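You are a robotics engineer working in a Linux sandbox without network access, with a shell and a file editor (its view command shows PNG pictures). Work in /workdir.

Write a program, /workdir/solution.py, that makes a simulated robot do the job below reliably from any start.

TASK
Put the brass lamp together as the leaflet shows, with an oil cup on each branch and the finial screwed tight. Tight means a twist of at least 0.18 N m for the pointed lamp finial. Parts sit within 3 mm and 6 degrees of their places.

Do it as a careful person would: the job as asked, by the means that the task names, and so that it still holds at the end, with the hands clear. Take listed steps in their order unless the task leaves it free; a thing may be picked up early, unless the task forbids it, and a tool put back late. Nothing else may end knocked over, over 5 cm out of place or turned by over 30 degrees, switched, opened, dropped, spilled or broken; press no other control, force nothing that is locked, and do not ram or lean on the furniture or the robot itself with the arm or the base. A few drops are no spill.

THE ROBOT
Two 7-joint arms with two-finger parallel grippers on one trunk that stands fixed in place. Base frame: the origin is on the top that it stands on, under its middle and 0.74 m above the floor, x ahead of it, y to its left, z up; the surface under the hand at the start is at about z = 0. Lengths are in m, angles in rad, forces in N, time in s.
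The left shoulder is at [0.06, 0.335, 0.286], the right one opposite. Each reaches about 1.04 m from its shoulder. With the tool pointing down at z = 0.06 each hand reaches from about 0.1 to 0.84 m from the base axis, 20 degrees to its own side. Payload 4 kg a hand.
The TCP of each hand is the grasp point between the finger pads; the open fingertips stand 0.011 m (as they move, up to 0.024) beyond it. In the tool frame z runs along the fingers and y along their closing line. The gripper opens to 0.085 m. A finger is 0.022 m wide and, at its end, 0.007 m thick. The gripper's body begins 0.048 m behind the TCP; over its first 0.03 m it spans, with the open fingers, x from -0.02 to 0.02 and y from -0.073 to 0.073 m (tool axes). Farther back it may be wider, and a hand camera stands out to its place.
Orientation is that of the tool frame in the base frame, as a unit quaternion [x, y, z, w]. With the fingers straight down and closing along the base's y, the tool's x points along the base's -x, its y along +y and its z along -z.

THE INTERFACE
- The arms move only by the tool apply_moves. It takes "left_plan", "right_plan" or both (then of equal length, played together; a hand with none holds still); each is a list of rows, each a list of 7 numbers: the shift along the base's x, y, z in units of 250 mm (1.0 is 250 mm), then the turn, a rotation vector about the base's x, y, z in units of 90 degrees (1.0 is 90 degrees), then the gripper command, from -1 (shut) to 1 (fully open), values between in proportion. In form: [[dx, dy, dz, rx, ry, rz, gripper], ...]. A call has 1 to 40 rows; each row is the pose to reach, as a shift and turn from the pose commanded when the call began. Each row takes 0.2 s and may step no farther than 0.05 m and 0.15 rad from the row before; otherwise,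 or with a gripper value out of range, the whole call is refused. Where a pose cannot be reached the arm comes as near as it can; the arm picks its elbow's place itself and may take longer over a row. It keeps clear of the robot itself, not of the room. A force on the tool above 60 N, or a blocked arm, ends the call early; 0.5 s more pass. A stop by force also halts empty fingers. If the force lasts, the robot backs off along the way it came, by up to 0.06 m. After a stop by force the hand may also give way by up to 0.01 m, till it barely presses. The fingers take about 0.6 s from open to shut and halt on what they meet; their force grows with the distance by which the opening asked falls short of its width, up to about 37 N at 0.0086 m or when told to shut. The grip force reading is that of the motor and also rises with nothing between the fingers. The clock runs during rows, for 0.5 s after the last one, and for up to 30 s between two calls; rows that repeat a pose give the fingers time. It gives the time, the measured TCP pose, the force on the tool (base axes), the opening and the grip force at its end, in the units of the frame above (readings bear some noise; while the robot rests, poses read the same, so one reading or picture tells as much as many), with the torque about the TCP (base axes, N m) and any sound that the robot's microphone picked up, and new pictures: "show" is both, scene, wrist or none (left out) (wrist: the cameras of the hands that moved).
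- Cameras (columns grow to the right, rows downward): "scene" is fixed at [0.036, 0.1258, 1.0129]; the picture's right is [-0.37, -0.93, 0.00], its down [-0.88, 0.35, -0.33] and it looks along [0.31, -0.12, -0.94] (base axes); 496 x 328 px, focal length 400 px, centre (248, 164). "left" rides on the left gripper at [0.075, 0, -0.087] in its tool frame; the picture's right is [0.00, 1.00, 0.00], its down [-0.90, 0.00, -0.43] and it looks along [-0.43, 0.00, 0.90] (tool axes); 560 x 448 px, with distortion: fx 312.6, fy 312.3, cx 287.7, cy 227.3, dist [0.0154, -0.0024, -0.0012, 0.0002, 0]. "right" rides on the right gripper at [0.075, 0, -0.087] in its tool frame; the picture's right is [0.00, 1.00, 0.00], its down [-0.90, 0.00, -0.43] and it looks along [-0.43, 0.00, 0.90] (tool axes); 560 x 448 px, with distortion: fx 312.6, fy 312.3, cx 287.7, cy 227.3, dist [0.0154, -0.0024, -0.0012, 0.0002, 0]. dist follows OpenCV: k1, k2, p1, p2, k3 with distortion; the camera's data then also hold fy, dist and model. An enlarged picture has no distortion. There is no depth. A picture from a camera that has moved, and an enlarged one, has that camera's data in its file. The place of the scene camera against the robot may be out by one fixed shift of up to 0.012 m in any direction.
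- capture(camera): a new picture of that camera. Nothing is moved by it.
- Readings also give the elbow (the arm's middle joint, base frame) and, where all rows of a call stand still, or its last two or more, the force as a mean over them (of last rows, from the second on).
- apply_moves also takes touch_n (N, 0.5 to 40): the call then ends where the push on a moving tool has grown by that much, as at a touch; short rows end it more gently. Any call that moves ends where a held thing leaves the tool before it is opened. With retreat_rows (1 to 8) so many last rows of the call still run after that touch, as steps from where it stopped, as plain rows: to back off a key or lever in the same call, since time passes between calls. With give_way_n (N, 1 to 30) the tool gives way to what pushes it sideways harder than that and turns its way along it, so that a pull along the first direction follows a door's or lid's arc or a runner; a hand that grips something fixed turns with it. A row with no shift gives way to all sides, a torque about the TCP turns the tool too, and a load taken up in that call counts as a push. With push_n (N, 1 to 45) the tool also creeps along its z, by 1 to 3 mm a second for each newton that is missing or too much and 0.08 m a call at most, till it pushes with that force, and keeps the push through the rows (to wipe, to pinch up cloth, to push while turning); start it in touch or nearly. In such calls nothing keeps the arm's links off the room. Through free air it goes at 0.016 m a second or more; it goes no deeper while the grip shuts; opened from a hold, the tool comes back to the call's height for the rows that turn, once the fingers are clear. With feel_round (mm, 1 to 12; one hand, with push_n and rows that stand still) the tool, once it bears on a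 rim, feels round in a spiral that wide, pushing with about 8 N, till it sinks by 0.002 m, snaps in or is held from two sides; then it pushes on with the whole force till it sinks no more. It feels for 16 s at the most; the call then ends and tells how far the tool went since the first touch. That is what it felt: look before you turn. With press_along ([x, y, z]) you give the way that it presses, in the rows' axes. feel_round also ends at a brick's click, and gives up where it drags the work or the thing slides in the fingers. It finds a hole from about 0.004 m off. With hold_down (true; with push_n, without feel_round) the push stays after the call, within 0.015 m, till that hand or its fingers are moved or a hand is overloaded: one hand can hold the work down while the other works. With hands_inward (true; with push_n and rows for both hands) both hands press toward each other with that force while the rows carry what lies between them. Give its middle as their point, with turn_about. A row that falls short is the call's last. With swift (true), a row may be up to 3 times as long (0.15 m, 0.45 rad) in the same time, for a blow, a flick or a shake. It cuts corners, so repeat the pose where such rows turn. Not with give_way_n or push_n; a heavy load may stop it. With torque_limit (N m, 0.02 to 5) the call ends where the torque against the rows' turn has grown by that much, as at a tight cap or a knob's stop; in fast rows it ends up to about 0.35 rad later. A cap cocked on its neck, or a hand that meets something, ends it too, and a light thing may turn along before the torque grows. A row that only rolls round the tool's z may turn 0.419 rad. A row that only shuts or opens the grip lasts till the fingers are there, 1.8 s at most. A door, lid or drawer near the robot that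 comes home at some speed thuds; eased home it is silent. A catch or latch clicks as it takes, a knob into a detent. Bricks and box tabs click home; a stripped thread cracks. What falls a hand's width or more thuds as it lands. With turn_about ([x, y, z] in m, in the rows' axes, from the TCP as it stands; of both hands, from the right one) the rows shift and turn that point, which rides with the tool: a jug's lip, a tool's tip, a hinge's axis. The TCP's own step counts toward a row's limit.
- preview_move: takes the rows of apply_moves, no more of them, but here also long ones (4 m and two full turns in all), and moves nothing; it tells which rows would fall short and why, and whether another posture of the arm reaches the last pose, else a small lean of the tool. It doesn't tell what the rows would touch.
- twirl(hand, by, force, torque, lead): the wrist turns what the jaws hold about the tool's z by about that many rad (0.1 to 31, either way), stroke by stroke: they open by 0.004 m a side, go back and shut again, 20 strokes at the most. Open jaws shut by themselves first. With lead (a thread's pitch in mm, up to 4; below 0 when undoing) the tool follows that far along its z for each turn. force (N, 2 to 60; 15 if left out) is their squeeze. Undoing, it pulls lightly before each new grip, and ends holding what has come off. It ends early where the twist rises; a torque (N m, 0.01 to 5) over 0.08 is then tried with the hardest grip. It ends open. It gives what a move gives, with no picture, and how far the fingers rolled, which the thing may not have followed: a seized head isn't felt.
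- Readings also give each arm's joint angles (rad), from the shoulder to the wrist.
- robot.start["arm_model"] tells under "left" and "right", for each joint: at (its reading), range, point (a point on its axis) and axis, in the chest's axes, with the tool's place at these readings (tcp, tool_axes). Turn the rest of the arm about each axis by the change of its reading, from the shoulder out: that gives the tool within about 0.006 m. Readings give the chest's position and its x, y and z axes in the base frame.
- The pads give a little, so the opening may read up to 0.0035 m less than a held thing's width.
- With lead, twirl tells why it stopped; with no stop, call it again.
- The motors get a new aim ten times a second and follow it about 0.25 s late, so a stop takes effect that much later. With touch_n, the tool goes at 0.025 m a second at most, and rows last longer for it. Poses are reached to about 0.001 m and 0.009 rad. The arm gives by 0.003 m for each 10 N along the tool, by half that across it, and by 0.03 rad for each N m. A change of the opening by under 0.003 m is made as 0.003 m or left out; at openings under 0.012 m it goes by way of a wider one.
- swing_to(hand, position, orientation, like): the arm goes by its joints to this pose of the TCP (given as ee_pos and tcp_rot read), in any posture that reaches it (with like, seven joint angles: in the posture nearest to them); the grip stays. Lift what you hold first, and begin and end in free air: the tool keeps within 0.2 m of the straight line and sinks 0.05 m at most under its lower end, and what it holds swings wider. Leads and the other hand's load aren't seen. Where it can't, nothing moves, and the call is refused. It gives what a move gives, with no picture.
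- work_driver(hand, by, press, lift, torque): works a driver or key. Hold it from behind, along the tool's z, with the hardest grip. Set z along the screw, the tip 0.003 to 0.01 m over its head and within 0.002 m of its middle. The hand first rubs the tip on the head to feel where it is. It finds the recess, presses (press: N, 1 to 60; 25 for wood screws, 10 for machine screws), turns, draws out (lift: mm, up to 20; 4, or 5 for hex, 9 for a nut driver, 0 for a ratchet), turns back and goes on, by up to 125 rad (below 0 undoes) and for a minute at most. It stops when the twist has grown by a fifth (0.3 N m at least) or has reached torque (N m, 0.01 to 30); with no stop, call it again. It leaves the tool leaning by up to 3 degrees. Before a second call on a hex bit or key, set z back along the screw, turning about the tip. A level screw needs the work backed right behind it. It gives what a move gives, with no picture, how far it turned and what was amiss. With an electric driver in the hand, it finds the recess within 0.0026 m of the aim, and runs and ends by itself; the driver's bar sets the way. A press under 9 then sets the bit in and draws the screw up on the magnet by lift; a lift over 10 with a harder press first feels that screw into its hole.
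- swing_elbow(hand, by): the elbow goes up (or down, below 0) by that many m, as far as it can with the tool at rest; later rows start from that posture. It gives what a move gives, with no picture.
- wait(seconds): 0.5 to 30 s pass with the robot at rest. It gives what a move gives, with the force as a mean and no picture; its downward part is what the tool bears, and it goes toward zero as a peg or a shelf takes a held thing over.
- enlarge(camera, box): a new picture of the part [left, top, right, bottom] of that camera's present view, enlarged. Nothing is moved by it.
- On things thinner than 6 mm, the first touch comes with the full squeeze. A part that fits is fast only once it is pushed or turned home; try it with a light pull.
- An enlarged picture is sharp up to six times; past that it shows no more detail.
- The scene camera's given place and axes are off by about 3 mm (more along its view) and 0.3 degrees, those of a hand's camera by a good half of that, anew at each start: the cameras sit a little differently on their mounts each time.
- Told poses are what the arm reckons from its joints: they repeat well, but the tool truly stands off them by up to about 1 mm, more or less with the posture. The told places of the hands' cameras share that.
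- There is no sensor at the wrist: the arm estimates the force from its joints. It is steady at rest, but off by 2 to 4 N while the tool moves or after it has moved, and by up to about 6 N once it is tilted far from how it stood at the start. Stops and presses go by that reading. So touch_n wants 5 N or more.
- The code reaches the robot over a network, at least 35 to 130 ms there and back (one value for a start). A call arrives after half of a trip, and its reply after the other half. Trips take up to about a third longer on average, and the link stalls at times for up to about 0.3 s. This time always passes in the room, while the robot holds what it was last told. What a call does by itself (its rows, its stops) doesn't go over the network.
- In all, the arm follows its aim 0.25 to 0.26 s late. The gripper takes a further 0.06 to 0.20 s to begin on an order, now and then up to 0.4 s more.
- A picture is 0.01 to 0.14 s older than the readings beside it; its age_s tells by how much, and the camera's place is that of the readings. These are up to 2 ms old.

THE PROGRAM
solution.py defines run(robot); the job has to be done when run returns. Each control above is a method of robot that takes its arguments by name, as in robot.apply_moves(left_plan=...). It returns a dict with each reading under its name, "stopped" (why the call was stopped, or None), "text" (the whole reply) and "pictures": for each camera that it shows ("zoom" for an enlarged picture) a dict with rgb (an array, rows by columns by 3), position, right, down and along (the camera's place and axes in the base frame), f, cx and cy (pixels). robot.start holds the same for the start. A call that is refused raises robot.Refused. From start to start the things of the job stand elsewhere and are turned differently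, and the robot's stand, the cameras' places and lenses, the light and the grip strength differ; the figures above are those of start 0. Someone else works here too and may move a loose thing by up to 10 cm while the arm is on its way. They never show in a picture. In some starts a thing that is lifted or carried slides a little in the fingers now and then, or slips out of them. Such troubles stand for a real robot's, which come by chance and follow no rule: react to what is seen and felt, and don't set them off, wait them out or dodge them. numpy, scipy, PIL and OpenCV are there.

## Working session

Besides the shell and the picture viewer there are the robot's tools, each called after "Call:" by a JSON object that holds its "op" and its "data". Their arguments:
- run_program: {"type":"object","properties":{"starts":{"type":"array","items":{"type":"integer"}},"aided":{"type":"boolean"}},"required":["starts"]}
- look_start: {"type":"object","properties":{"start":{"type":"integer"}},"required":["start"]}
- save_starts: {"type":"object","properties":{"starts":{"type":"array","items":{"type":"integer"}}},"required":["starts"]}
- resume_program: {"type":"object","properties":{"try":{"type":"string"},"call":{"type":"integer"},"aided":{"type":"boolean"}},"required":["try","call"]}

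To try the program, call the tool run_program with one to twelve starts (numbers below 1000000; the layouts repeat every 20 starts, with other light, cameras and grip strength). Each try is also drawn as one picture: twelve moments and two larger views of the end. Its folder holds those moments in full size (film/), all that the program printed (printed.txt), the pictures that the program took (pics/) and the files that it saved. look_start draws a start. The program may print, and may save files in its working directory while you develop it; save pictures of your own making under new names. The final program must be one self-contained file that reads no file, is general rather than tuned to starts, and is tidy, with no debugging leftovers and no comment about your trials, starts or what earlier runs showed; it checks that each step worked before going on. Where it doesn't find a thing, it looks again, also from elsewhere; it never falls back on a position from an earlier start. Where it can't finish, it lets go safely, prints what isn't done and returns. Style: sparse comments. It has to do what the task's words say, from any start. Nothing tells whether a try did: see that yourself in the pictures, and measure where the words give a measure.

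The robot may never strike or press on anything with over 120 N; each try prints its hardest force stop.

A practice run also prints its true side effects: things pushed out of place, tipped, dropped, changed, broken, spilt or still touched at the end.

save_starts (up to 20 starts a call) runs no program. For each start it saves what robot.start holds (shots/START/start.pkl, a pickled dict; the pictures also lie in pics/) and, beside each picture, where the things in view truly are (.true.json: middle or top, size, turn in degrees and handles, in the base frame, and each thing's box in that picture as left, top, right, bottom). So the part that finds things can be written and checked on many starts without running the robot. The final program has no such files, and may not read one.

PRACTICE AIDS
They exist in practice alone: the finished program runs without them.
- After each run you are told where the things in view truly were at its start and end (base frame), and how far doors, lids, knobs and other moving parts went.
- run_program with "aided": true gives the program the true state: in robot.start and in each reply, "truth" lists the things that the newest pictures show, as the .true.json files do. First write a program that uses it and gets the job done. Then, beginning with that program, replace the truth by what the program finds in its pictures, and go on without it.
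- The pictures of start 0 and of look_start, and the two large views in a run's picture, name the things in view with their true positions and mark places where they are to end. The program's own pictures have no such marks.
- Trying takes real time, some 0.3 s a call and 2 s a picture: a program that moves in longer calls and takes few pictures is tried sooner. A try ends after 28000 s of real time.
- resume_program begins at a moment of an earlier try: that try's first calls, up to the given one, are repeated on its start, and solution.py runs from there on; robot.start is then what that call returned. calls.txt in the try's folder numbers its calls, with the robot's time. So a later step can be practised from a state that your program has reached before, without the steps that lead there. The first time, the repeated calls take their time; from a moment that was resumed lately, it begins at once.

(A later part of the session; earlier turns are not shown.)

```bash
cd /workdir; cat src/h_job.py
```

```text
# ---------------------------------------------------------------- the job

DETOUR = {"stand": 1.5, "relay": 2.5, "shift": 10}   # what it costs to change the grip on a part
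PLAY = {"foot": spread([1.5, 1.5, 0.7], 0.1, 1), "hub": spread([1.2, 1.2, 0.7], 0.5, 3),
        "branch": spread([1, 1, 0.7], 0.8, 2.5)}
SPAN = 0.15   # parts nearer to the lamp than this are taken first, as its branches will overhang them
SNUG, FIRM = 0.24, 0.33   # N m: the twist that the finial has to hold, and that it is given if the grip allows
SLIDES = [np.r_[x, 0, z, 0, angle, 0] * [MM, MM, MM, DEG, DEG, DEG]
          for x, z in [(0, 0), (6, 0), (-6, 0), (0, 6), (0, -5), (0, 12)] for angle in (0, 14, -14, 30, -30)]


class Job(Bench):
    tight = checked = False

    @contextlib.contextmanager
    def retreating(self, hand, *poses):
        """After a setback the hand leaves by these poses; it opens first unless it holds a part."""
        try:
            yield
        except Setback:
            if hand not in self.held:
                self.robot.grip(hand, max(self.robot.opening[hand], self.robot.gap(hand) + 0.007))
            self.robot.move(hand, *poses, stride=0.02)
            raise

    # ------------------------------------------------------------ planning

    def plan_placing(self, space, name, tool, width, near=None):
        """How to bring the part to a seat with the tool at that pose on it; the choice is (carrier, pose on it)."""
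        options = [(carrier, offset @ turned) for carrier, offset in self.free_seats(name)
                   for turned in symmetries(name)]
        poses = np.array([upright(carrier.pose @ offset) for carrier, offset in options])
        rise = ROD_TOP + 0.03 - poses[0, 2, 3] - SHAPES[name].points[:, 2].min() + 0.03 * (name == "finial")
        plan = space.choose(place_paths(poses @ tool, rise), tilt_cost(poses @ tool) + self.whim(len(poses)),
                            [openings(width)] * len(poses), near, 8, lambda i: carry(poses[i], SHAPES[name].cloud))
        return plan and plan._replace(choice=options[plan.choice])

    def placing_costs(self, hand, name, without=None):
        space = self.space(hand, without, True)
        plans = [grasp.fits and self.plan_placing(space, name, grasp.tool, grasp.width) for grasp in grasps_for(name)]
        return np.array([plan.cost if plan else np.inf for plan in plans])

    def plan_picking(self, hand, thing, cost_of, limit):
        """The best way to take the thing, given a cost for each grasp's index, or else by any pinch.

        The choice is (grasp, whether to go in along the fingers).
        """
        options, failed = [], self.failed_on(thing)
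        turns = symmetries(thing.name) if cost_of else np.eye(4)[None]
        for index, grasp in enumerate(grasps_for(thing.name) if cost_of else rough_grasps(thing)):
            tools = thing.pose @ turns @ grasp.tool
            floor = np.maximum(*(self.floor((tools @ shift(y=side * grasp.width))[:, :3, 3]) for side in (0.5, -0.5)))
            shut, wide, narrow = (gripper_height(tools, gap) - floor for gap in (grasp.width, *openings(grasp.width)))
            costs = 0.4 * squeeze(np.minimum(shut, narrow), 0.3 * MM, 3 * MM) + grasp.cost + tilt_cost(tools)
            costs += self.whim(1) + 3 * grasp.cost * sum(abs(width - grasp.width) < MM for _, width in failed)
            for k in np.nonzero((tools[:, 2, 2] < -0.45) & (costs < limit))[0]:
                options.append((costs[k] + (cost_of(index) if cost_of else 0),
                                grasp._replace(tool=turns[k] @ grasp.tool),
                                openings(grasp.width)[int(wide[k] < 1.5 * MM):]))
        options = [option for option in options if option[0] < limit]
        best, space, own = None, self.space(hand, thing, True), thing.cloud()
        for straight in (False, True) if options else ():
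            costs, grasps, widths = zip(*options)
            plan = space.choose(pick_paths(thing.pose @ np.array([grasp.tool for grasp in grasps]), straight),
                                np.add(costs, 0.1 * straight), widths, self.robot.joints(hand),
                                best.cost if best else limit, lambda _: own)
            best = plan._replace(choice=(grasps[plan.choice], straight)) if plan else best
        return best

    def plan_fetching(self, name):
        """The best way to take such a part so that it can be fitted, if need be after a change of grip."""
        things = [thing for thing in self.loose if thing.name == name]
        misfit = next(filter(raised, things), None)
        placing = {hand: self.placing_costs(hand, name, misfit) for hand in HANDS}
        costs = {
            "direct": lambda hand, k: placing[hand][k],
            "stand": lambda hand, k: standing_cost(name, *grasps_for(name)[k][:2]),
            "relay": lambda hand, k: min((cost + placing[OTHER[hand]][j] for cost, j, _ in takers_after(name, k)),
                                         default=np.inf)}
        best, limit = None, 40
        for way, hand, thing in itertools.product([*costs, "shift"], HANDS, [misfit] if misfit else things):
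            if way == "stand" and lean(thing.pose) < 20 * DEG:
                continue
            toll = DETOUR.get(way, 0) + 9 * covered(thing, self.loose) + 6 * (self.off_axis(thing) > SPAN)
            toll += 2 * sum(hand == h for h, _ in self.failed_on(thing))
            cost_of = way in costs and functools.cache(functools.partial(costs[way], hand))
            plan = toll < limit and self.plan_picking(hand, thing, cost_of, min(limit - toll, 12))
            if plan:
                best, limit = (thing, plan), plan.cost + toll
                log("option", way, hand, limit)
        if best is None:
            self.stale, self.setbacks = True, self.setbacks + 3
            raise Setback(f"no {name} can be taken")
        return best

    def plan_meeting(self, giver):
        """Where the other hand can take the part over: the plans of both; the taker's choice is its grasp."""
        robot, taker, (thing, inside) = self.robot, OTHER[giver], self.held[giver]
        placing = self.placing_costs(taker, thing.name)
        options = takers(thing.name, inverse(inside), robot.gap(giver), 15, 1.5 * MM)
        options = sorted(((cost + placing[index], grasp) for cost, index, grasp in options), key=lambda pair: pair[0])
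        angles = combinations(range(0, 360, 30), (20, 45, 70, 90), range(0, 360, 30)) * DEG
        attitudes = pointing(angles[:, 0], angles[:, 1]) @ spin(Z, angles[:, 2])
        spots = combinations((0.22, 0.33), np.arange(-0.3, 0.31, 0.1), (0.14, 0.21, 0.32))
        from_lamp = np.linalg.norm((spots - self.lamp[0].middle())[:, :2], axis=1)
        poses = np.concatenate([moved(attitudes, spot - carry(attitudes, carry(inside, thing.shape.middle)[None])[:, 0])
                                for spot in spots])
        spaces = {hand: self.space(hand, alone=True) for hand in HANDS}
        rating = np.repeat(4 * spots[:, 2] + 10 * np.maximum(0.2 - from_lamp, 0), len(attitudes))
        rating += path_postures(giver, poses[:, None])[1].min(1) + self.whim(len(poses))
        best, limit = None, 12
        for cost, grasp in options[:12:2]:
            tools = poses @ inside @ grasp.tool
            ratings = cost + rating + path_postures(taker, tools[:, None])[1].min(1)
            ratings[tools[:, 2, 2] >= 0.1] = np.inf
            for i in np.argsort(ratings)[:150]:
                if ratings[i] + 0.5 > limit:
                    break
                if spaces[giver].hand_room(poses[i], self.bulk(giver)) < 0.035:
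                    continue
                leaving = np.array([[poses[i], poses[i] @ shift(z=-0.07)]])
                give = spaces[giver].choose(leaving, 0, [[robot.gap(giver) + 0.01]])
                space = give and spaces[taker].beside(give.joints[0], carry(poses[i], self.bulk(giver, 0.007, thing)))
                take = give and space.choose(pick_paths(tools[i:i + 1], True), 0, [openings(grasp.width)])
                if take and ratings[i] + 0.3 * (give.cost + take.cost) < limit:
                    best, limit = (give, take._replace(choice=grasp)), ratings[i] + 0.3 * (give.cost + take.cost)
        return best

    def plan_resting(self, hand, standing):
        """How to put the held part on a free spot, upright or else as it hangs; the choice is its pose there."""
        (thing, inside), space = self.held[hand], self.space(hand)
        yaws = spin(Z, np.arange(0, 360, 20) * DEG)
        attitudes = yaws if standing else yaws @ pointing(0, 0) @ inside
        points = carry(attitudes, thing.shape.points)
        bases = np.c_[(points.min(1) + points.max(1))[:, :2] / 2, points[..., 2].min(1)]
        spots = GROUND[::8, ::8].reshape(-1, 3)
        known = np.array([other.middle() for other in self.trays + self.lamp])[:, 1]
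        spots = spots[(np.abs(spots[:, :2] - [0.3, known.mean()]) < [0.14, np.ptp(known) / 2 + 0.1]).all(1)]
        room = cKDTree(self.space(hand, alone=True).cloud[:, :2]).query(spots[:, :2])[0]
        floors = self.floor(spots)
        costs = squeeze(room - np.ptp(points[0, :, :2], axis=0).max() / 2, 0.012, 0.06) + 2 * (floors == 0)
        costs += np.abs(spots - [0.33, self.lamp[0].pose[1, 3], 0]) @ [10, 1, 0]
        best = np.argsort(costs)[:25]
        poses = np.concatenate([moved(attitudes, spots[k] + floors[k] * Z - bases) for k in best])
        plan = space.choose(pick_paths(poses @ inverse(inside), False)[:, 1:],
                            np.repeat(costs[best], len(yaws)) + self.whim(len(poses)),
                            [openings(self.robot.gap(hand))] * len(poses), self.robot.joints(hand))
        return plan and plan._replace(choice=poses[plan.choice])

    # ------------------------------------------------------------ taking and holding

    def refit(self, thing, views):
        """Brings a free part's pose up to date from close views."""
        around, before = self.near(thing), thing.pose
        sigma = spread([3, 3, 1.5], 1, 4) if lean(before) < 3 * DEG and thing.name != "branch" else spread(3, 5, 5)
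        pose, score = likeliest(fit(views, thing.shape, before, sigma, stages, around)
                                for stages in (NEAR, WIDE[:3] + NEAR[1:]))
        like = 1 if raised(thing) else likeness(views, thing.shape, pose, around)
        log("refit", thing.name, score, like, difference(before, pose) * [1e3, 1e3, 1e3, 57, 57, 57])
        dump("refit", views, [(thing.shape, pose, around)])
        if score < 0.5 or score * like < 0.2:
            self.stale = True
            raise Setback(f"the {thing.name} is not where it was")
        thing.pose = pose
        if (apart(*(T @ shift(*thing.shape.middle) for T in (before, pose))) > (0.009, 12 * DEG)).any():
            raise Setback(f"the {thing.name} has moved")

    def check_hold(self, hand):
        if hand in self.held and self.robot.gap(hand) < 0.003:
            thing, _ = self.held.pop(hand)
            self.stale = True
            raise Setback(f"the {thing.name} has slipped out of the {hand} hand")

    def feel(self, hand, least=0.45):
        """Finds how the part sits in the hand; returns how far that has changed, as distance and angle."""
        self.check_hold(hand)
        thing, tool, before = self.load(hand), self.robot.tool(hand), self.held[hand][1]
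        view, around = self.look(hand, thing.cloud(), at=thing), self.near(thing)
        seen, whole = (len(view.outline(thing.shape, thing.pose, others)[0]) for others in (around, ()))
        log("clear", seen, whole)
        if seen < 0.7 * whole:   # the lamp is in the way, and its edges would mislead
            return np.zeros(2)
        pose, score = fit([view], thing.shape, thing.pose, spread(1.5, 4, 4), NEAR, around, drift=0)

        def evidence(result):
            return (result[1] - 0.3) * len(view.outline(thing.shape, result[0], around)[0])

        if score < 0.68:
            view = self.look(hand, thing.cloud(), 0.025, at=thing)
            stages = [("colour", reach) for reach in (6, 4, 2.5)]
            trials = [fit([view], thing.shape, start, spread(4, 8, 8), stages, around, drift=0)
                      for start in [pose] + [nudged(tool, slide) @ before for slide in SLIDES]]
            other = max((fit([view], thing.shape, start, spread(2, 4, 4), NEAR, around, drift=0)
                         for start, _ in sorted(trials, key=evidence)[-5:]), key=evidence)
            if other[1] > score + 0.08 and evidence(other) > 1.2 * evidence((pose, score)):
                pose, score = other
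        log("feel", thing.name, self.robot.gap(hand), score, difference(thing.pose, pose) * [1e3, 1e3, 1e3, 57, 57, 57])
        dump("feel", [view], [(thing.shape, pose)])
        if score < least:
            self.stale = True
            raise Setback(f"it is unclear what the {hand} hand holds")
        self.held[hand] = thing, inverse(tool) @ pose
        return apart(before, self.held[hand][1])

    def close_in(self, thing, plan, grasp, straight):
        """Looks at the part from the plan's first poses, goes in and shuts the fingers on it. Returns the path."""
        robot, hand = self.robot, plan.hand
        robot.grip(hand, plan.opening)
        self.travel(plan)
        views = [self.look(hand, thing.cloud(), 0.012, thing)]
        robot.go(hand, plan.path[1], rest=1)
        self.refit(thing, views + [self.look(hand, thing.cloud(), 0.012, thing)])
        path = pick_paths(thing.pose @ grasp.tool, straight)
        with self.retreating(hand, path[2], path[1]):
            robot.hit(hand, path[2])
            for _ in range(2):
                if not robot.move(hand, path[-1], touch_n=7, rest=1):
                    break
            log("in", difference(path[-1], robot.tool(hand)) * [1e3, 1e3, 1e3, 57, 57, 57], robot.force(hand))
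            if apart(robot.tool(hand), path[-1])[0] > 0.003:
                self.stale = self.setbacks > 0
                raise Setback(f"the fingers met something on their way to the {thing.name}")
            gap = robot.grip(hand, 0)
            log("grip", gap, grasp.width, robot.reading[hand + "_grip_force"], robot.force(hand))
            if not -0.004 < gap - grasp.width < 0.004 or gap < 0.003:
                robot.grip(hand, plan.opening)
                self.stale = True
                raise Setback(f"the fingers missed the {thing.name}")
        self.held[hand] = thing, inverse(robot.tool(hand)) @ thing.pose
        return path

    def fetch(self, name):
        robot = self.robot
        thing, plan = self.plan_fetching(name)
        hand = plan.hand
        log("pick", name, hand, plan.cost, plan.opening, plan.choice[0][1:], plan.choice[1], (np.pi - lean(plan.path[-1])) / DEG, thing.middle(), lean(thing.pose) / DEG, plan.joints[0])
        self.park(OTHER[hand])
        self.failures.append((hand, plan.choice[0].width, thing.middle()))
        path = self.close_in(thing, plan, *plan.choice)
        self.loose.remove(thing)
        threaded = self.off_axis(thing) < 0.02
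        top = moved(robot.aim[hand], (ROD_TOP + 0.02 - thing.pose[2, 3]) * Z) if threaded else path[1]
        with self.retreating(hand, top):
            robot.go(hand, moved(robot.aim[hand], 0.025 * Z), stride=0.008)
            robot.go(hand, top, stride=0.02, rest=1)
        self.feel(hand)
        self.failures.pop()

    def relay(self, give, take):
        """Passes the part from one hand to the other."""
        robot, giver, taker = self.robot, give.hand, take.hand
        log("relay", giver, give.cost, take.cost, give.path[0][:3, 3], give.path[0][:3, 2], take.path[-1][:3, 2], give.joints[0], take.joints[0])
        self.park(taker)
        self.travel(give)
        if (self.feel(giver) > (0.003, 5 * DEG)).any():
            raise Setback("the part has slid in the fingers")
        self.close_in(self.load(giver), take, take.choice, True)
        del self.held[giver]
        robot.grip(giver, robot.gap(giver) + 0.01)
        robot.move(giver, robot.aim[giver] @ shift(z=-0.07), stride=0.015)
        self.park(giver)
        self.feel(taker)

    def can_stand(self, hand):
        thing, inside = self.held[hand]
        return np.isfinite(standing_cost(thing.name, inverse(inside), self.robot.gap(hand), 68 * DEG))

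    def set_down(self, hand):
        robot, thing = self.robot, self.load(hand)
        self.park(OTHER[hand])
        plan = self.can_stand(hand) and self.plan_resting(hand, True)
        standing, plan = bool(plan), plan or self.plan_resting(hand, False)
        if plan is None:
            raise Setback(f"there is no place to put the {thing.name} down")
        log("rest", thing.name, standing, plan.cost, plan.choice[:3, 3])
        self.travel(plan)
        self.feel(hand, 0)
        final = plan.choice @ inverse(self.held[hand][1])
        with self.retreating(hand, plan.path[0]):
            robot.go(hand, moved(final, 0.04 * Z))
            robot.move(hand, moved(final, -0.0005 * Z if standing else -0.01 * Z), touch_n=7, rest=1)
            self.check_hold(hand)
        log("rested", difference(final, robot.tool(hand)) * [1e3, 1e3, 1e3, 57, 57, 57], robot.force(hand))
        self.loose.append(self.load(hand))
        self.stale |= not standing
        self.let_go(hand, plan.opening, plan.path[0])

    def let_go(self, hand, opening, away):
        self.robot.grip(hand, opening)
        self.held.pop(hand, None)
        self.robot.move(hand, moved(self.robot.aim[hand], 0.025 * Z), stride=0.008)
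        self.robot.move(hand, moved(self.robot.aim[hand], (away[2, 3] - self.robot.aim[hand][2, 3]) * Z), rest=1)

    # ------------------------------------------------------------ fitting

    def lower(self, hand, depth, force):
        """Goes straight down by that much or till it bears; after each touch it goes on from where it was guided to."""
        robot = self.robot
        bottom = robot.aim[hand][2, 3] - depth
        for _ in range(4):
            before = robot.aim[hand]
            stopped = robot.move(hand, moved(before, (bottom - before[2, 3]) * Z), touch_n=force, rest=1)
            self.check_hold(hand)
            log("down", (robot.tool(hand)[2, 3] - bottom) * 1e3, (robot.tool(hand) - before)[:3, 3] * 1e3, robot.force(hand))
            if not stopped or robot.tool(hand)[2, 3] - bottom < 0.003 or apart(before, robot.tool(hand))[0] < 0.5 * MM:
                break

    def place(self, plan):
        robot, hand, (carrier, offset) = self.robot, plan.hand, plan.choice
        thing, planned = self.held[hand]
        log("place", thing.name, hand, plan.cost, plan.opening, (np.pi - lean(plan.path[-1])) / DEG, plan.joints[0])
        self.travel(plan)
        rise = plan.path[2][2, 3] - plan.path[-1][2, 3]
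        entry = {"branch": 0.0196, "cup": 0.0095}.get(thing.name) or ROD_TOP - SEAT[thing.name] * MM
        mouth = carrier.cloud()
        mouth = mouth[np.linalg.norm(mouth - (carrier.pose @ offset)[:3, 3] - entry * Z, axis=1) < 0.055]
        whole, close = [], []
        for pose in plan.path[:2]:
            robot.go(hand, pose, rest=1)
            whole.append(self.look(hand, np.vstack([part.cloud() for part in self.lamp])))
            close.append(self.look(hand, mouth))
        self.follow_lamp(whole)
        seat = upright(self.locate(carrier, close, PLAY[carrier.name])[0] @ offset)

        def over(height):
            return moved(seat, height * Z) @ inverse(self.held[hand][1])

        robot.go(hand, over(rise), rest=1)
        with self.retreating(hand, robot.aim[hand]):
            for attempt in range(4):
                self.feel(hand, 0.3)
                if (apart(planned, self.held[hand][1]) > (0.004, 6 * DEG)).any():
                    raise Setback(f"the {thing.name} has slid in the fingers")
                robot.go(hand, over(entry + 0.008), rest=1)
                self.feel(hand, 0.2)
                seat = upright(self.locate(carrier, close + [self.look(hand, mouth)], PLAY[carrier.name],
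                                           np.array([0.004, 0.004, 0]))[0] @ offset)
                seat = moved(seat, level(DICE.normal(size=3)) * 0.6 * MM * max(attempt - 1, 0))
                robot.hit(hand, over(entry + 0.004))
                self.lower(hand, entry + 0.004 + (0 if thing.name == "cup" else 1.5 * MM), 8 + 2 * attempt)
                self.feel(hand, 0.2)
                left = self.load(hand).pose[2, 3] - seat[2, 3]
                log("held at", difference(seat, thing.pose) * [1e3, 1e3, 1e3, 57, 57, 57])
                if left < {"branch": 0.0025, "finial": THREAD + 0.002}.get(thing.name, 0.004):
                    break
                robot.move(hand, moved(robot.aim[hand], (rise - left) * Z), stride=0.01, rest=1)
            else:
                raise Setback(f"the {thing.name} does not go on")
        self.admit(thing)
        self.let_go(hand, plan.opening, plan.path[2])
        self.verify(hand, thing)

    def verify(self, hand, thing):
        """Looks from the hand's present height whether the part sits in its place; if not, it counts as loose."""
        robot, whole, close = self.robot, [], []
        for pose in place_paths(robot.aim[hand], 0, 0)[:2]:
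            robot.move(hand, pose, rest=1)
            whole.append(self.look(hand, np.vstack([part.cloud() for part in self.lamp])))
            close.append(self.look(hand, thing.cloud()))
        self.lamp.remove(thing)
        self.follow_lamp(whole, [thing])
        thing.pose, score = self.locate(thing, close, spread([2, 2, 3], 2, 3))
        log("placed", thing.name, score, (inverse(self.seat_of(thing)) @ thing.pose)[:3, 3] * 1e3, lean(inverse(self.seat_of(thing)) @ thing.pose) / DEG)
        if score < 0.45 or not self.sits(thing):
            self.loose.append(thing)
            self.stale = score < 0.45 or thing.name == "finial"
            raise Setback(f"the {thing.name} does not sit in its place")
        self.admit(thing)

    def tighten(self):
        """Screws down the finial, which stands on its thread."""
        robot, (finial,) = self.robot, self.fitted("finial")
        costs = [0 if grasp.fits else np.inf for grasp in grasps_for("finial")]
        plans = [self.plan_picking(hand, finial, lambda k: costs[k], 10) for hand in HANDS]
        if not any(plans):
            raise Setback("the finial cannot be reached")
        plan = min(filter(None, plans), key=lambda plan: plan.cost)
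        hand = plan.hand
        self.park(OTHER[hand])
        self.close_in(finial, plan, *plan.choice)
        del self.held[hand]
        start, high = robot.aim[hand], finial.pose[2, 3] - self.seat_of(finial)[2, 3]
        rolled = []

        def twirl(by, torque):
            stopped = robot.call("twirl", hand=hand, by=by, lead=1, torque=torque)
            rolled.append(robot.reading["fingers rolled"])
            log("twirl", torque, rolled[-1], robot.reading["strokes"], stopped, robot.force(hand))
            sunk = min(sum(rolled) / (2 * np.pi) * MM, high)
            roll = heading(inverse(start) @ robot.tool(hand))
            robot.go(hand, start @ shift(z=sunk) @ spin(Z, roll), opening=plan.opening)
            return "twist" in (stopped or "")

        with self.retreating(hand, moved(start, 0.07 * Z)):
            for _ in range(7):
                if twirl(13, SNUG):
                    twirl(1, FIRM)
                    if twirl(1, SNUG):
                        break
            else:
                raise Setback("the finial does not come tight")
        self.let_go(hand, plan.opening, moved(start, 0.06 * Z))
        finial.pose = self.seat_of(finial)
        self.verify(hand, finial)
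        self.tight = finial.pose[2, 3] - self.seat_of(finial)[2, 3] < THREAD / 2
        if not self.tight:
            raise Setback("the finial is stiff but not down")

    def deliver(self, hand):
        """Fits the held part, or else changes the grip on it."""
        robot, (thing, inside) = self.robot, self.held[hand]
        self.park(OTHER[hand])
        tool = inverse(inside)
        tilt, aside = np.pi - lean(tool), np.linalg.norm(tool[:2, 3])
        fitting = tilt < 4 * DEG and aside < 0.0025 if thing.name == "finial" else tilt < 65 * DEG
        plan = fitting and self.plan_placing(self.space(hand), thing.name, tool, robot.gap(hand), robot.joints(hand))
        if plan:
            self.place(plan)
        elif self.can_stand(hand):
            self.set_down(hand)
        else:
            plans = self.plan_meeting(hand)
            if not plans:
                self.set_down(hand)
                raise Setback(f"the {thing.name} cannot be fitted with this grip")
            self.relay(*plans)

    def advance(self):
        """Takes the next action toward the next step."""
        name, hand = next(iter(self.missing()), None), next(iter(self.held), None)
        self.check_hold(hand)
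        if hand and (self.stale or self.load(hand).name != name):
            self.set_down(hand)
        elif hand:
            self.deliver(hand)
        elif self.stale:
            self.survey()
        elif any(thing.name == name for thing in self.loose):
            self.fetch(name)
        elif name:
            self.stale = True
            raise Setback(f"no {name} is to be seen")
        elif not self.tight:
            self.tighten()
        else:
            self.stale = True
            self.inspect()
            self.checked = not self.missing()

    def assemble(self):
        self.calibrate()
        reached, actions = 0, 0
        while not self.checked and self.setbacks < 24 and actions < 70:
            try:
                self.advance()
            except Setback as setback:
                log("SETBACK", setback)
                print(f"Setback: {setback}.")
                self.setbacks += 1
            actions += 1
            if len(self.lamp) + self.tight > reached:
                reached, actions, self.setbacks = len(self.lamp) + self.tight, 0, 0

    def finish(self):
        """Puts down what is still held and takes the hands away."""
        for hand in [*self.held] * 3:
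            with contextlib.suppress(Setback):
                self.check_hold(hand)
                if hand in self.held:
                    self.set_down(hand)
        for hand in HANDS:
            with contextlib.suppress(Setback):
                self.park(hand)


def raised(thing):
    """Whether the thing is too high up to lie on the table, a tray or the rack."""
    return thing.middle()[2] > 0.06


def standing_cost(name, tool, width, steepest=62 * DEG):
    """What it costs to stand the part up with the tool at that pose on it."""
    possible = name != "branch" and np.pi - lean(tool) < steepest and abs(tool[2, 1]) < 0.2
    return 1.5 * tilt_cost(tool) + squeeze(gripper_height(tool, width + 0.007), 2 * MM) if possible else np.inf


def covered(thing, others):
    """Whether another thing lies on this one."""
    own = thing.cloud()
    tree = cKDTree(own[:, :2])
    for cloud in (other.cloud() for other in others if other is not thing):
        far, index = tree.query(cloud[:, :2], distance_upper_bound=1.5 * MM)
        if np.isfinite(far).sum() > 5 and (cloud[np.isfinite(far), 2] - own[index[np.isfinite(far)], 2]).mean() > 0.004:
            return True
    return False


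def run(robot):
    job = Job(robot)
    try:
        job.assemble()
    except Exception as trouble:
        log("SETBACK", trouble)
        print(f"Stopped: {trouble}.")
    job.finish()
    undone = [f"{name} not fitted" for name in job.missing()] + ["finial not tight"] * (not job.tight)
    print("The lamp is together and the finial is tight." if job.checked else
          "Not done: " + ", ".join(undone or ["the last look at the lamp"]) + ".")
```

```bash
cd /workdir; ls runs/030_start61 runs/030_start61/film; cat runs/030_start61/printed.txt; sed -n '865,935p' runs/030_start61/calls.txt | cut -c1-260
```

```text
runs/030_start61:
calls.txt
film
film.png
pics
printed.txt
solution.py

runs/030_start61/film:
00_0s.png
01_39s.png
02_78s.png
03_116s.png
04_193s.png
05_273s.png
06_424s.png
07_603s.png
08_791s.png
09_925s.png
10_1081s.png
11_1222s.png
Setback: the fingers missed the branch.
Setback: the part has slid in the fingers.
Setback: the lamp is not where it was.
Stopped: can't multiply sequence by non-int of type 'numpy.bool'.
Not done: cup not fitted, finial not fitted, finial not tight.
865 1010.6 s enlarge
866 1010.7 s enlarge
867 1012.0 s apply_moves
868 1012.1 s enlarge
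869 1012.2 s enlarge
870 1022.7 s swing_to
871 1025.4 s swing_to
872 1026.5 s apply_moves
873 1029.4 s swing_to
874 1031.7 s swing_to
875 1034.7 s swing_to
876 1037.7 s swing_to
877 1038.7 s apply_moves
878 1038.7 s enlarge
879 1039.9 s apply_moves
880 1040.0 s enlarge
881 1041.3 s apply_moves
882 1042.3 s apply_moves
883 1043.2 s apply_moves
884 1044.2 s apply_moves
885 1046.8 s apply_moves
886 1052.7 s apply_moves
887 1054.1 s apply_moves
888 1055.6 s apply_moves
889 1055.7 s enlarge
890 1060.7 s swing_to
891 1063.4 s swing_to
892 1064.9 s swing_to
893 1065.8 s apply_moves
894 1065.9 s enlarge
895 1066.1 s enlarge
896 1070.5 s swing_to
897 1071.4 s apply_moves
898 1071.5 s enlarge
899 1073.1 s apply_moves
900 1076.0 s swing_to
901 1078.7 s swing_to
902 1081.4 s swing_to
903 1082.3 s apply_moves
904 1082.4 s enlarge
905 1083.6 s apply_moves
906 1083.6 s enlarge
907 1085.0 s apply_moves
908 1086.0 s apply_moves
909 1086.9 s apply_moves
910 1087.9 s apply_moves
911 1090.5 s apply_moves
912 1092.2 s apply_moves
913 1093.6 s apply_moves
914 1095.2 s apply_moves
915 1098.0 s swing_to
916 1100.5 s swing_to
917 1100.5 s enlarge
918 1103.8 s swing_to
919 1106.8 s swing_to
920 1108.0 s apply_moves
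921 1108.9 s apply_moves
922 1109.0 s enlarge
923 1109.1 s enlarge
924 1110.5 s apply_moves
925 1110.5 s enlarge
926 1110.6 s enlarge
927 1113.0 s swing_to
928 1115.5 s swing_to
929 1116.5 s apply_moves
930 1116.5 s enlarge
931 1117.6 s apply_moves
932 1120.0 s apply_moves
933 1121.3 s apply_moves
934 1122.7 s apply_moves
935 1123.8 s apply_moves
```

```bash
cd /workdir; cat src/c_vision.py src/e_scene.py
```

```text
# ---------------------------------------------------------------- pictures

LIMB = 0.05
BALL = 1.1 * LIMB * unit(np.random.default_rng(0).normal(size=(120, 3)))


class View:
    """An undistorted picture. `hiding` holds the grippers as (shape, pose), `balls` the rest of the robot."""

    def __init__(self, picture, camera, hiding=(), balls=()):
        self.camera, self.hiding, self.balls, self.rgb = camera, list(hiding), balls, picture["rgb"]
        self.f, self.centre = picture["f"], np.array([picture["cx"], picture["cy"]]) - 0.5
        self.size = np.array(self.rgb.shape[1::-1])
        self.cache = {}

    def project(self, points):
        p = carry(inverse(self.camera), points)
        return p[..., :2] / np.maximum(p[..., 2:], 0.005) * self.f + self.centre, p[..., 2]

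    def inside(self, pixels, border=0):
        return ((pixels >= border) & (pixels <= self.size - 1 - border)).all(-1)

    def brass(self):
        """0 to 1 for each pixel: yellow beyond the wood's brown, or a glint next to that."""
        if "brass" not in self.cache:
            rgb = cv2.GaussianBlur(self.rgb.astype(np.float32), (0, 0), 0.9)
            r, g, b = np.log(rgb + 8).transpose(2, 0, 1)
            value = np.clip((1.9 * g - 0.9 * r - b - 0.15) / 0.3, 0, 1)
            glint = (rgb[..., 0] > 235) & (rgb[..., 1] > 215)
            labels, count = ndimage.label(glint)
            touching = np.bincount(labels[ndimage.binary_dilation(value > 0.5, iterations=2)], minlength=count + 1)
            value[glint & (touching[labels] > 0)] = 1
            self.cache["brass"] = value
        return self.cache["brass"]

    def slopes(self, kind, blur):
        image = self.brass()[..., None] if kind == "brass" else np.sqrt(self.rgb / np.float32(255))
        image = cv2.GaussianBlur(image, (0, 0), blur)
        return [cv2.Sobel(image, -1, *d, ksize=3) * np.float32(blur / 3.2) for d in ((1, 0), (0, 1))]

    def cover(self, things):
        mask = np.zeros(self.size[::-1], np.uint8)
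        for shape, pose in things:
            for corners in (self.triangles(shape, pose)[0] * 16).astype(np.int32):
                cv2.fillConvexPoly(mask, corners, 1, shift=4)
        return mask > 0

    def range(self):
        """For each pixel, how far the view is free of the robot itself: without and with its grippers."""
        if "range" not in self.cache:
            free = np.full(self.size[::-1], 9, np.float32)
            for centre in sorted(self.balls, key=lambda c: -np.linalg.norm(c - self.camera[:3, 3])):
                pixels, depth = self.project(centre + BALL)
                if depth.min() > 0.01:
                    cv2.fillConvexPoly(free, cv2.convexHull(pixels.astype(np.int32)), float(depth.mean()))
            grippers = ndimage.binary_dilation(self.cover(self.hiding), iterations=4)
            self.cache["range"] = free, np.where(grippers, 0, free)
        return self.cache["range"]

    def values(self, image, points, grippers=True):
        """The image at these points of the room, and whether each is in sight."""
        pixels, depth = self.project(points)
        column, row = np.clip(np.round(pixels), 0, self.size - 1).astype(int).T
        return image[row, column], self.inside(pixels, 3) & (depth < self.range()[grippers][row, column])

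    def triangles(self, shape, pose):
        pixels, depth = self.project(carry(pose, shape.points))
        faces = shape.faces[shape.facing(carry(inverse(pose), self.camera[:3, 3]))]
        faces = faces[(depth[faces] > 0.01).all(1)]
        return pixels[faces], depth[faces]

    def hidden(self, points, things, slack=1.2 * MM):
        pixels, depth = self.project(points)
        hidden = np.zeros(len(points), bool)
        for shape, pose in things:
            corners, far = self.triangles(shape, pose)
            low, high = corners.min(1), corners.max(1)
            near = ((high > pixels.min(0)) & (low < pixels.max(0))).all(1)
            corners, far, low, high = corners[near], far[near], low[near], high[near]
            i, t = np.nonzero((pixels[:, :1] >= low[:, 0]) & (pixels[:, :1] <= high[:, 0])
                              & (pixels[:, 1:] >= low[:, 1]) & (pixels[:, 1:] <= high[:, 1]))
            d = corners[t] - pixels[i, None]
            e, g = np.roll(d, -1, 1), np.roll(d, -2, 1)
            share = e[..., 0] * g[..., 1] - e[..., 1] * g[..., 0]
            share /= share.sum(1, keepdims=True) + 1e-12
            behind = (share / far[t]).sum(1) * (depth[i] - slack) > 1
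            hidden[i[behind & (share > 1e-4).all(1)]] = True
        return hidden

    def outline(self, shape, pose, around, count=300):
        """Visible points on contours and creases, with the outward normal in the picture."""
        front = shape.facing(carry(inverse(pose), self.camera[:3, 3]))[shape.sides]
        contour = front[:, 0] != front[:, 1]
        chosen = contour | (shape.sharp & front.all(1))
        ends = shape.points[shape.edges[chosen]]
        pixels = self.project(carry(pose, ends))[0]
        length = np.linalg.norm(pixels[:, 1] - pixels[:, 0], axis=1) * self.inside(pixels, -self.size[0]).all(1)
        total = np.cumsum(length)
        marks = (np.arange(2 * count) + 0.5) * total[-1] / (2 * count)
        i = np.searchsorted(total, marks)
        part = ((total[i] - marks) / np.maximum(length[i], 1e-9))[:, None]
        local = ends[i, 0] * part + ends[i, 1] * (1 - part)
        points = carry(pose, local)
        at = self.project(points)[0]
        normal = unit(pixels[i, 1] - pixels[i, 0])[:, ::-1] * [1, -1]
        out = self.project(carry(pose, local + shape.normals[shape.sides[chosen][i]].sum(1) * 1e-4))[0] - at
        normal *= np.where((out * normal).sum(1) < 0, -1, 1)[:, None]
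        seen = self.values(self.rgb, points, False)[1] & ~self.hidden(points, [(shape, pose), *around, *self.hiding])
        return local[seen], normal[seen], contour[chosen][i][seen]

    def edges_near(self, at, normal, reach, kind):
        """The strongest edges along each normal: offsets in pixels and confidences."""
        step = max(reach / 12, 0.75)
        offsets = np.arange(-14, 15) * step
        grid = at[:, None] + offsets[:, None] * normal[:, None]
        blur = 2 ** (round(2 * np.log2(max(step, 1))) / 2)
        gx, gy = (sample(slope, grid).reshape(*grid.shape[:2], -1) for slope in self.slopes(kind, blur))
        nx, ny = normal.T[:, :, None, None]
        across, along = gx * nx + gy * ny, np.linalg.norm(gy * nx - gx * ny, axis=2)
        power = -0.4 * across[..., 0] if kind == "brass" else np.linalg.norm(across, axis=2)
        a, b, c = power[:, :-2], power[:, 1:-1], power[:, 2:]
        sure = np.maximum(b - (0.4 if kind == "brass" else 1.5) * along[:, 1:-1] - 0.015, 0) * ((b > a) & (b >= c))
        where = offsets[1:-1] + step * np.clip(0.5 * (a - c) / np.minimum(a - 2 * b + c, -1e-9), -0.5, 0.5)
        best = np.argsort(-sure, axis=1)[:, :4]
        sure = np.take_along_axis(sure, best, 1)
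        return np.take_along_axis(where, best, 1), sure / (sure + 0.08)


WIDE = (("brass", 10), ("brass", 6), ("brass", 3), ("colour", 2.5), ("colour", 1.5), ("colour", 1))
COARSE = (("brass", 9), ("brass", 5), ("colour", 4), ("colour", 2.5))
NEAR = (("colour", 3), ("colour", 2), ("colour", 1.2), ("colour", 0.8))


def spread(xyz, tilt, yaw):
    """Standard deviations of a pose in its own axes, from mm and degrees."""
    return np.r_[np.broadcast_to(xyz, 3) * MM, np.broadcast_to(tilt, 2) * DEG, yaw * DEG]


def measure(view, shape, pose, kind, reach, around):
    """Edges near the model's outline, in m at the model, and how a change of pose moves that outline."""
    local, normal, contour = view.outline(shape, pose, around)
    if kind == "brass":
        local, normal = local[contour], normal[contour]
    if len(local) < 8:
        return None
    at, depth = view.project(carry(pose, local))
    scale = depth / view.f
    offsets, sure = view.edges_near(at, normal, reach / scale.mean(), kind)
    pull = np.c_[normal, -(normal * (at - view.centre)).sum(1) / view.f] @ view.camera[:3, :3].T
    own = pull @ pose[:3, :3]
    return offsets * scale[:, None], sure, np.c_[own, np.cross(local, own)], pull


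def settle(offsets, sure, slope, start, sigma, reach):
    """Robust Gauss-Newton step; `start` is the present departure from the prior with spread sigma."""
    step = np.zeros(len(sigma))
    for width in reach * np.array([0.6, 0.5, 0.4, 0.3, 0.25, 0.2, 0.2]):
        like = sure * np.exp(-0.5 * ((offsets - (slope @ step)[:, None]) / width) ** 2)
        like /= like.sum(1, keepdims=True) + 0.15
        weight = 0.1 / width ** 2
        normal = weight * slope.T @ (slope * like.sum(1)[:, None]) + np.diag(sigma ** -2.0)
        step = np.linalg.solve(normal, weight * slope.T @ (like * offsets).sum(1) - start / sigma ** 2)
    return step


def fit(views, shape, guess, sigma, stages=WIDE, around=(), start=None, drift=0.003):
    """Fits the shape's edges to the views, each of which may be off by `drift` times its distance.

    Returns the pose and the share of its outline that is borne out.
    """
    pose, score = guess if start is None else start, 0.0
    slack = drift * np.array([np.linalg.norm(view.camera[:3, 3] - carry(pose, shape.middle)) for view in views]) + 1e-6
    sigma, shifts = np.r_[sigma, np.repeat(slack, 3)], np.zeros((len(views), 3))
    for kind, reach in stages:
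        found = [measure(view, shape, moved(pose, off), kind, reach * MM, around) for view, off in zip(views, shifts)]
        found = [(*m[:2], np.c_[m[2], np.kron(np.eye(len(views))[k], m[3])]) for k, m in enumerate(found) if m]
        if not found:
            return pose, 0.0
        offsets, sure, slope = map(np.vstack, zip(*found))
        step = settle(offsets, sure, slope, np.r_[difference(guess, pose), shifts.ravel()], sigma, reach * MM)
        pose, shifts = nudged(pose, step[:6]), shifts + step[6:].reshape(-1, 3)
        miss = (offsets - (slope @ step)[:, None]) / max(0.35 * reach * MM, 0.4 * MM)
        score = (np.minimum(2 * sure, 1) * np.exp(-0.5 * miss ** 2)).max(1).mean()
    return pose, score


def sample(image, pixels):
    grid = pixels.reshape(-1, pixels.shape[-2], 2).astype(np.float32)
    values = cv2.remap(image, grid, None, cv2.INTER_LINEAR, borderMode=cv2.BORDER_REPLICATE)
    return values.reshape(pixels.shape[:-1] + image.shape[2:])


def search(views, shape, turns, centre, count):
    """The poses, of those turns, that bring the shape best inside the brass near centre."""
    marks = shape.landmarks(50)
    arms = carry(turns, marks - marks.mean(0))
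    centres, fields = np.tile(centre, (len(turns), 1)), []
    for view in views:
        far = ndimage.distance_transform_edt(view.brass() < 0.5).astype(np.float32)
        far = cv2.GaussianBlur(far, (0, 0), 2)
        fields.append(np.dstack([far, *np.gradient(far)[::-1]]))
    for damping in (12, 6, 3, 2, 2, 2):
        normal, push, cost = damping * np.eye(3), 0, 0
        for view, field in zip(views, fields):
            pixels, depth = view.project(arms + centres[:, None])
            values = sample(field, pixels) * view.inside(pixels)[..., None]
            far = values[..., 0] * depth / view.f
            slope = values[..., 1:] @ view.camera[:3, :2].T
            normal = normal + np.swapaxes(slope, 1, 2) @ slope
            push = push + (slope * far[..., None]).sum(1)
            cost = cost + np.minimum(far, 0.006).mean(1)
        centres = centres - np.linalg.solve(normal, push[..., None])[..., 0]
    poses = moved(turns @ shift(*-marks.mean(0)), centres)
    chosen = []
    for i in np.argsort(cost)[:200]:
        if len(chosen) < count and all(np.linalg.norm(difference(p, poses[i])[3:]) > 0.45 for p in chosen):
            chosen.append(poses[i])
    return chosen


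def likeness(views, shape, pose, around=()):
    """How well the shape's silhouette matches the brass: 1 when it is full of it and none lies around."""
    total = []
    for view in views:
        depth = view.project(pose[None, :3, 3])[1][0]
        cover, free = view.cover([(shape, pose)]), view.range()[1] > depth
        ring = ~cover & (cv2.distanceTransform((~cover).astype(np.uint8), cv2.DIST_L2, 3) < 0.004 * view.f / depth)
        ring &= free & ~view.cover([thing for thing in around if "tray" not in thing.name])
        if (cover & free).sum() > 50 and ring.any():
            total.append(view.brass()[cover & free].mean() - view.brass()[ring].mean())
    return np.mean(total) if total else 0.0

# ---------------------------------------------------------------- finding things

HEADROOM = 0.27   # nothing on the table stands higher
ASIDE = 0.66      # farther to the side, the table is not searched
SURE, DOUBTFUL = 0.5, 0.22   # scores with which a part is recognised
CELL = 0.004


def plane(xs, ys):
    return combinations(xs, ys, [0]).reshape(len(xs), len(ys), 3)


GROUND = plane(np.arange(-0.04, 0.62, CELL), np.arange(-0.8, 0.8, CELL))


def ground_map(views, images, height):
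    """Mean over the views of each cell at that height, and how many views see the cell."""
    values, seen = zip(*(view.values(image, GROUND.reshape(-1, 3) + height * Z) for view, image in zip(views, images)))
    seen = seen & ~np.isnan(values)
    count = seen.sum(0).reshape(GROUND.shape[:2])
    return np.where(seen, values, 0).sum(0).reshape(count.shape) / np.maximum(count, 1), count


def blueness(view):
    return np.log((view.rgb[..., 2] + 8.0) / (view.rgb[..., 0] + 8.0))


def showing(views, point, count):
    """The views that show the point best."""
    around = point + 0.025 * np.r_[np.eye(3), -np.eye(3)]
    rated = [(view.values(view.rgb, around)[1].mean() ** 3 * view.f / np.linalg.norm(point - view.camera[:3, 3]) ** 2,
              view) for view in views]
    rated.sort(key=lambda pair: -pair[0])
    return [view for rate, view in rated[:count] if rate > 0.1 * rated[0][0]]


def find_trays(views):
    blue = ground_map(views, [np.clip(blueness(view) * 3 + 0.3, -1, 1) for view in views], 0.01)[0].astype(np.float32)
    window = plane(*[np.arange(-55, 56) * CELL] * 2)
    trays = []
    for name in ("parts tray", "branch tray"):
        best, half = (-np.inf, None), SHAPES[name].points.max(0)
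        for yaw in np.arange(0, 360, 4) * DEG:
            x, y, _ = carry(spin(Z, -yaw), window).transpose(2, 0, 1)
            beyond = np.maximum(np.abs(x) - half[0], np.abs(y) - half[1])
            rack = (np.abs(x - 0.031) < 0.015) & (np.abs(y) < 0.122) & (name == "branch tray")
            pattern = np.where(rack | (beyond > 0), -1, 1) * (beyond < 0.02)
            match = cv2.filter2D(blue, -1, pattern.astype(np.float32), borderType=cv2.BORDER_CONSTANT)
            if match.max() > best[0]:
                best = match.max(), shift(*GROUND.reshape(-1, 3)[match.argmax()]) @ spin(Z, yaw)
        pose, score = fit(showing(views, best[1][:3, 3], 5), SHAPES[name], best[1], spread([5, 5, 0.1], 0.05, 3),
                          [("colour", reach) for reach in (12, 8, 5, 4)])
        if score > 0.25:
            trays.append(Thing(name, pose))
            blue[cKDTree(trays[-1].cloud()).query(GROUND, distance_upper_bound=0.015)[0] < 1] = -1
    return trays


def find_leaflet(views, foot, insist):
    """Points on the leaflet, which leans back from a pale edge; without it, all behind the lamp counts as taken."""
    pale = ground_map(views, [blueness(view) > -0.33 for view in views], 0.003)[0] > 0.7
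    blue = ground_map(views, [blueness(view) > 0.2 for view in views], 0.003)[0] > 0.3
    pale &= ~ndimage.binary_dilation(blue, iterations=3) & (GROUND[..., 0] > foot[0] + 0.07)
    pale = ndimage.binary_opening(pale, np.ones((2, 15)))
    edge = GROUND[pale.argmax(0), np.arange(pale.shape[1])]
    edge = edge[pale.any(0) & (edge[:, 0] > foot[0] + 0.085)]
    if len(edge) < 50:
        if insist:
            raise Setback("the leaflet is not to be seen")
        edge = foot * [1, 1, 0] + combinations([2 * DISC[0]], np.arange(-0.3, 0.3, CELL), [0])
    return (edge[::2, None] + np.outer(np.arange(0, 0.27, 0.008), [np.tan(35 * DEG), 0, 1])).reshape(-1, 3)


def turns(yaws, pitches, rolls=(0,)):
    angles = combinations(yaws, pitches, rolls) * DEG
    return spin(Z, angles[:, 0]) @ spin(Y, angles[:, 1]) @ spin(X, angles[:, 2])


def guesses(views, name, centre, fallen):
    """(name, pose, spread) from which to fit a part near centre: as it is usually found, or else fallen."""
    shape, found, sought = SHAPES[name], [], []
    if name == "branch":
        pitches = (-60, -45, 45, 60) if fallen else range(-30, 31, 15)
        sought = [(turns(range(0, 360, 12), pitches, range(-180, 180, 20)), 6)]
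    elif fallen:
        found = [(shift(*centre[:2], TRAY_FLOOR / 2 + 2 * shape.middle[2]) @ spin(X, np.pi), spread([6, 6, 2], 2, 10))]
        sought = [(turns(range(0, 360, 15), range(0, 181, 15)), 3)]
    else:
        found = [(shift(*centre[:2], TRAY_FLOOR / 2) @ spin(Z, yaw * DEG), spread([6, 6, 2], 0.7, 10))
                 for yaw in (range(0, 72, 12) if name == "hub" else [0])]
    if name != "branch" and fallen != (name == "finial"):
        sought.append((turns(range(0, 360, 10), [LYING[name]]), 4))
    for table, count in sought:
        found += [(pose, spread(6, 10, 10)) for pose in search(views, shape, table, centre, count)]
    return [(name, *guess) for guess in found]


def recognise(views, candidates, around):
    """The part, from these guesses, that best explains the brass in the views, and its score."""
    trials = []
    for name, guess, sigma in candidates:
        pose, score = fit(views, SHAPES[name], guess, sigma, WIDE[:3], around)
        trials.append((score * likeness(views, SHAPES[name], pose, around), name, guess, sigma, pose))
    trials.sort(key=lambda trial: -trial[0])
    best = None, 0.0
    for rough, name, guess, sigma, pose in trials[:8]:
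        if rough > 0.5 * trials[0][0]:
            pose, score = fit(views, SHAPES[name], guess, sigma, WIDE[2:], around, pose)
            lowest = carry(pose, SHAPES[name].points)[:, 2].min()
            score *= likeness(views, SHAPES[name], pose, around) * (-0.004 < lowest < 0.04)
            if score > best[1]:
                best = Thing(name, pose), score
    return best


def brass_cells(views, apart_from=()):
    """For each cell of the ground: whether all views agree on brass above it, and at what height."""
    heights = np.arange(0.006, 0.06, 0.006)
    images = [np.where(ndimage.binary_dilation(view.cover(apart_from), iterations=2), np.nan, view.brass())
              for view in views]
    layers = [ground_map(views, images, height) for height in heights]
    agreed = np.array([np.maximum(mean - 0.6, 0) * (count >= 2) for mean, count in layers])
    return agreed.any(0), np.tensordot(heights, agreed, 1) / np.maximum(agreed.sum(0), 1e-9)


def find_lamp(views, parts):
    """The lamp as built so far, wherever its foot now stands."""
    thickness = ndimage.distance_transform_edt(ndimage.binary_closing(brass_cells(views)[0], iterations=2)) * CELL
    before, centres = parts[0].pose, []
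    while thickness.max() > 0.04:
        centres.append(GROUND.reshape(-1, 3)[thickness.argmax()])
        thickness[np.linalg.norm(GROUND - centres[-1], axis=2) < 0.06] = 0
    shape, best = joined(parts, before), (None, 0.25)
    for centre in centres + [before[:3, 3]] * (len(parts) > 1):
        near = showing(views, centre + 0.03 * Z, 4)
        foot = fit(near, SHAPES["foot"], shift(*centre[:2]), spread([8, 8, 0.3], 0.2, 1), COARSE, drift=0.001)[0]
        yaws = spin(Z, heading(before) + np.arange(0, 360 if len(parts) > 3 else 1, 8) * DEG)
        poses = shift(*foot[:3, 3]) @ yaws
        guess = poses[np.argmax([likeness(near, shape, pose) + 0.03 * (k == 0) for k, pose in enumerate(poses)])]
        pose, score = fit(near, shape, guess, spread([3, 3, 0.3], 0.2, 4), COARSE[1:])
        log("find lamp", centre, score, likeness(near, shape, pose), difference(before, pose) * [1e3, 1e3, 1e3, 57, 57, 57])
        best = likeliest([best, (pose, score * likeness(near, shape, pose))])
    if best[0] is None:
        raise Setback("the lamp's foot is not to be seen")
    return [Thing(part.name, best[0] @ inverse(before) @ part.pose) for part in parts]


def stood(thing):
    """Turns the model of a part that is alike at both ends so that its z does not point down."""
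    if thing.name in ("thick stem", "slim stem", "hub") and thing.pose[2, 2] < 0:
        thing.pose = thing.pose @ shift(z=2 * thing.shape.middle[2]) @ spin(X, np.pi)
    return thing


def find_clumps(views, lamp, wall):
    """Points on each patch of brass beside the lamp, the largest first."""
    cells, height = brass_cells(views, lamp)
    taken = cKDTree(np.r_[wall, lamp[0].cloud()][:, :2])
    cells[cells] = (taken.query(GROUND[cells][:, :2])[0] > 0.006) & (np.abs(GROUND[cells][:, 1]) < ASIDE + 0.04)
    labels, count = ndimage.label(ndimage.binary_dilation(cells))
    clumps = [(GROUND + height[..., None] * Z)[cells & (labels == k + 1)] for k in range(count)]
    return sorted((clump for clump in clumps if 8 <= len(clump) < 700), key=len, reverse=True)


def touches(clump, thing):
    return cKDTree(thing.cloud()[:, :2]).query(clump[:, :2])[0] < 0.01


def name_clump(views, clump, names, around, earlier):
    """The part that best explains the clump, and its score. What lay there earlier is tried first."""
    def attempts():
        yield [(thing.name, thing.pose, spread(4, 4, 4)) for thing in earlier if touches(clump, thing).mean() > 0.3]
        along = (clump - clump.mean(0)) @ np.linalg.svd(clump - clump.mean(0), full_matrices=False)[2][:2].T
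        halves = [clump[side * along[:, k] >= 0] for k in (0, 1) for side in (1, -1) if len(clump) > 90]
        for piece, fallen in [(clump, False), (clump, True), *((half, False) for half in halves)]:
            yield [guess for name in names for guess in guesses(views, name, piece.mean(0), fallen)]

    best = None, 0.0
    for candidates in attempts():
        best = likeliest([best, recognise(views, candidates, around)])
        if best[1] > SURE:
            break
    log("clump", len(clump), clump.mean(0), best[0] and best[0].name, best[1])
    return best


def name_clumps(clumps, zooms, names, known, earlier):
    """The parts in the clumps, each of which is shown by some views; the surest first."""
    found = []
    for clump, views in zip(clumps, zooms):
        for attempt in range(4):
            for thing, _ in found:
                clump = clump[~touches(clump, thing)]
            if len(clump) < (20 if attempt else 8) or not views:
                break
            around = [thing for thing in known + [thing for thing, _ in found]
                      if np.linalg.norm(thing.middle() - clump.mean(0)) < thing.shape.radius + 0.1]
            thing, score = name_clump(views, clump, names, around, earlier)
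            if score < DOUBTFUL or any(np.linalg.norm(thing.middle() - other.middle()) < 0.005 for other, _ in found):
                break
            found.append((thing, score))
            if not touches(clump, thing).any():
                break
    return [stood(thing) for thing, _ in sorted(found, key=lambda pair: -pair[1])]
```

```bash
cd /workdir; ls runs/030_start61/pics | tail -60 | head -50; cat tmp/pp.py; cat runs/030_start61/pics/$(ls runs/030_start61/pics | grep json | tail -30 | head -1)
```

```text
886_zoom.json
886_zoom.png
888_zoom.json
888_zoom.png
897_zoom.json
897_zoom.png
901_zoom.json
901_zoom.png
902_zoom.json
902_zoom.png
904_zoom.json
904_zoom.png
905_zoom.json
905_zoom.png
907_zoom.json
907_zoom.png
909_zoom.json
909_zoom.png
910_zoom.json
910_zoom.png
913_zoom.json
913_zoom.png
918_zoom.json
918_zoom.png
919_zoom.json
919_zoom.png
921_zoom.json
921_zoom.png
922_zoom.json
922_zoom.png
932_zoom.json
932_zoom.png
934_zoom.json
934_zoom.png
943_zoom.json
943_zoom.png
948_zoom.json
948_zoom.png
949_zoom.json
949_zoom.png
952_zoom.json
952_zoom.png
959_zoom.json
959_zoom.png
961_zoom.json
961_zoom.png
972_zoom.json
972_zoom.png
977_zoom.json
977_zoom.png
"""pp.py run_startN n0 n1 [maxpics] [width]: calls and pictures"""
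import json,glob,numpy as np,cv2,sys
d='/workdir/runs/'+sys.argv[1]; a,b=int(sys.argv[2]),int(sys.argv[3]); M=int(sys.argv[4]) if len(sys.argv)>4 else 24; W=int(sys.argv[5]) if len(sys.argv)>5 else 260
L=[l.split() for l in open(d+'/calls.txt')]
E=[int(l[0]) for l in L if l[-1]=='enlarge']; T={int(l[0]):l[1] for l in L}
fs=sorted(glob.glob(d+'/pics/*_zoom.png'),key=lambda f:int(f.split('/')[-1].split('_')[0]))
P=dict(zip(E,fs)); ims=[]
print(''.join({'enlarge':f'[{l[0]}]','apply_moves':'a','swing_to':'S','twirl':'T'}[l[-1]] for l in L if a<=int(l[0])<=b))
for n in [n for n in E if a<=n<=b][:M]:
    j=json.load(open(P[n][:-3]+'json'))
    im=cv2.resize(cv2.imread(P[n]),(W,W*4//5),interpolation=cv2.INTER_AREA); cv2.putText(im,f'{n} {float(T[n]):.0f}s',(4,14),0,.45,(0,255,0),1)
    cv2.putText(im,' '.join(f'{v:.2f}' for v in j['position']),(4,W*4//5-5),0,.4,(0,255,255),1); ims.append(im)
c=max(1,1560//W); ims+=[ims[0]*0]*(-len(ims)%c)
cv2.imwrite('/workdir/tmp/a.png',np.vstack([np.hstack(ims[i:i+c]) for i in range(0,len(ims),c)]))
{"position": [0.3993, -0.4486, 0.1804], "right": [-0.5455, -0.8381, 0.0055], "down": [-0.4702, 0.3115, 0.8257], "along": [-0.6937, 0.4478, -0.564], "f": 1380.9, "cx": -25.2, "cy": 499.2, "age_s": 0.049}
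```

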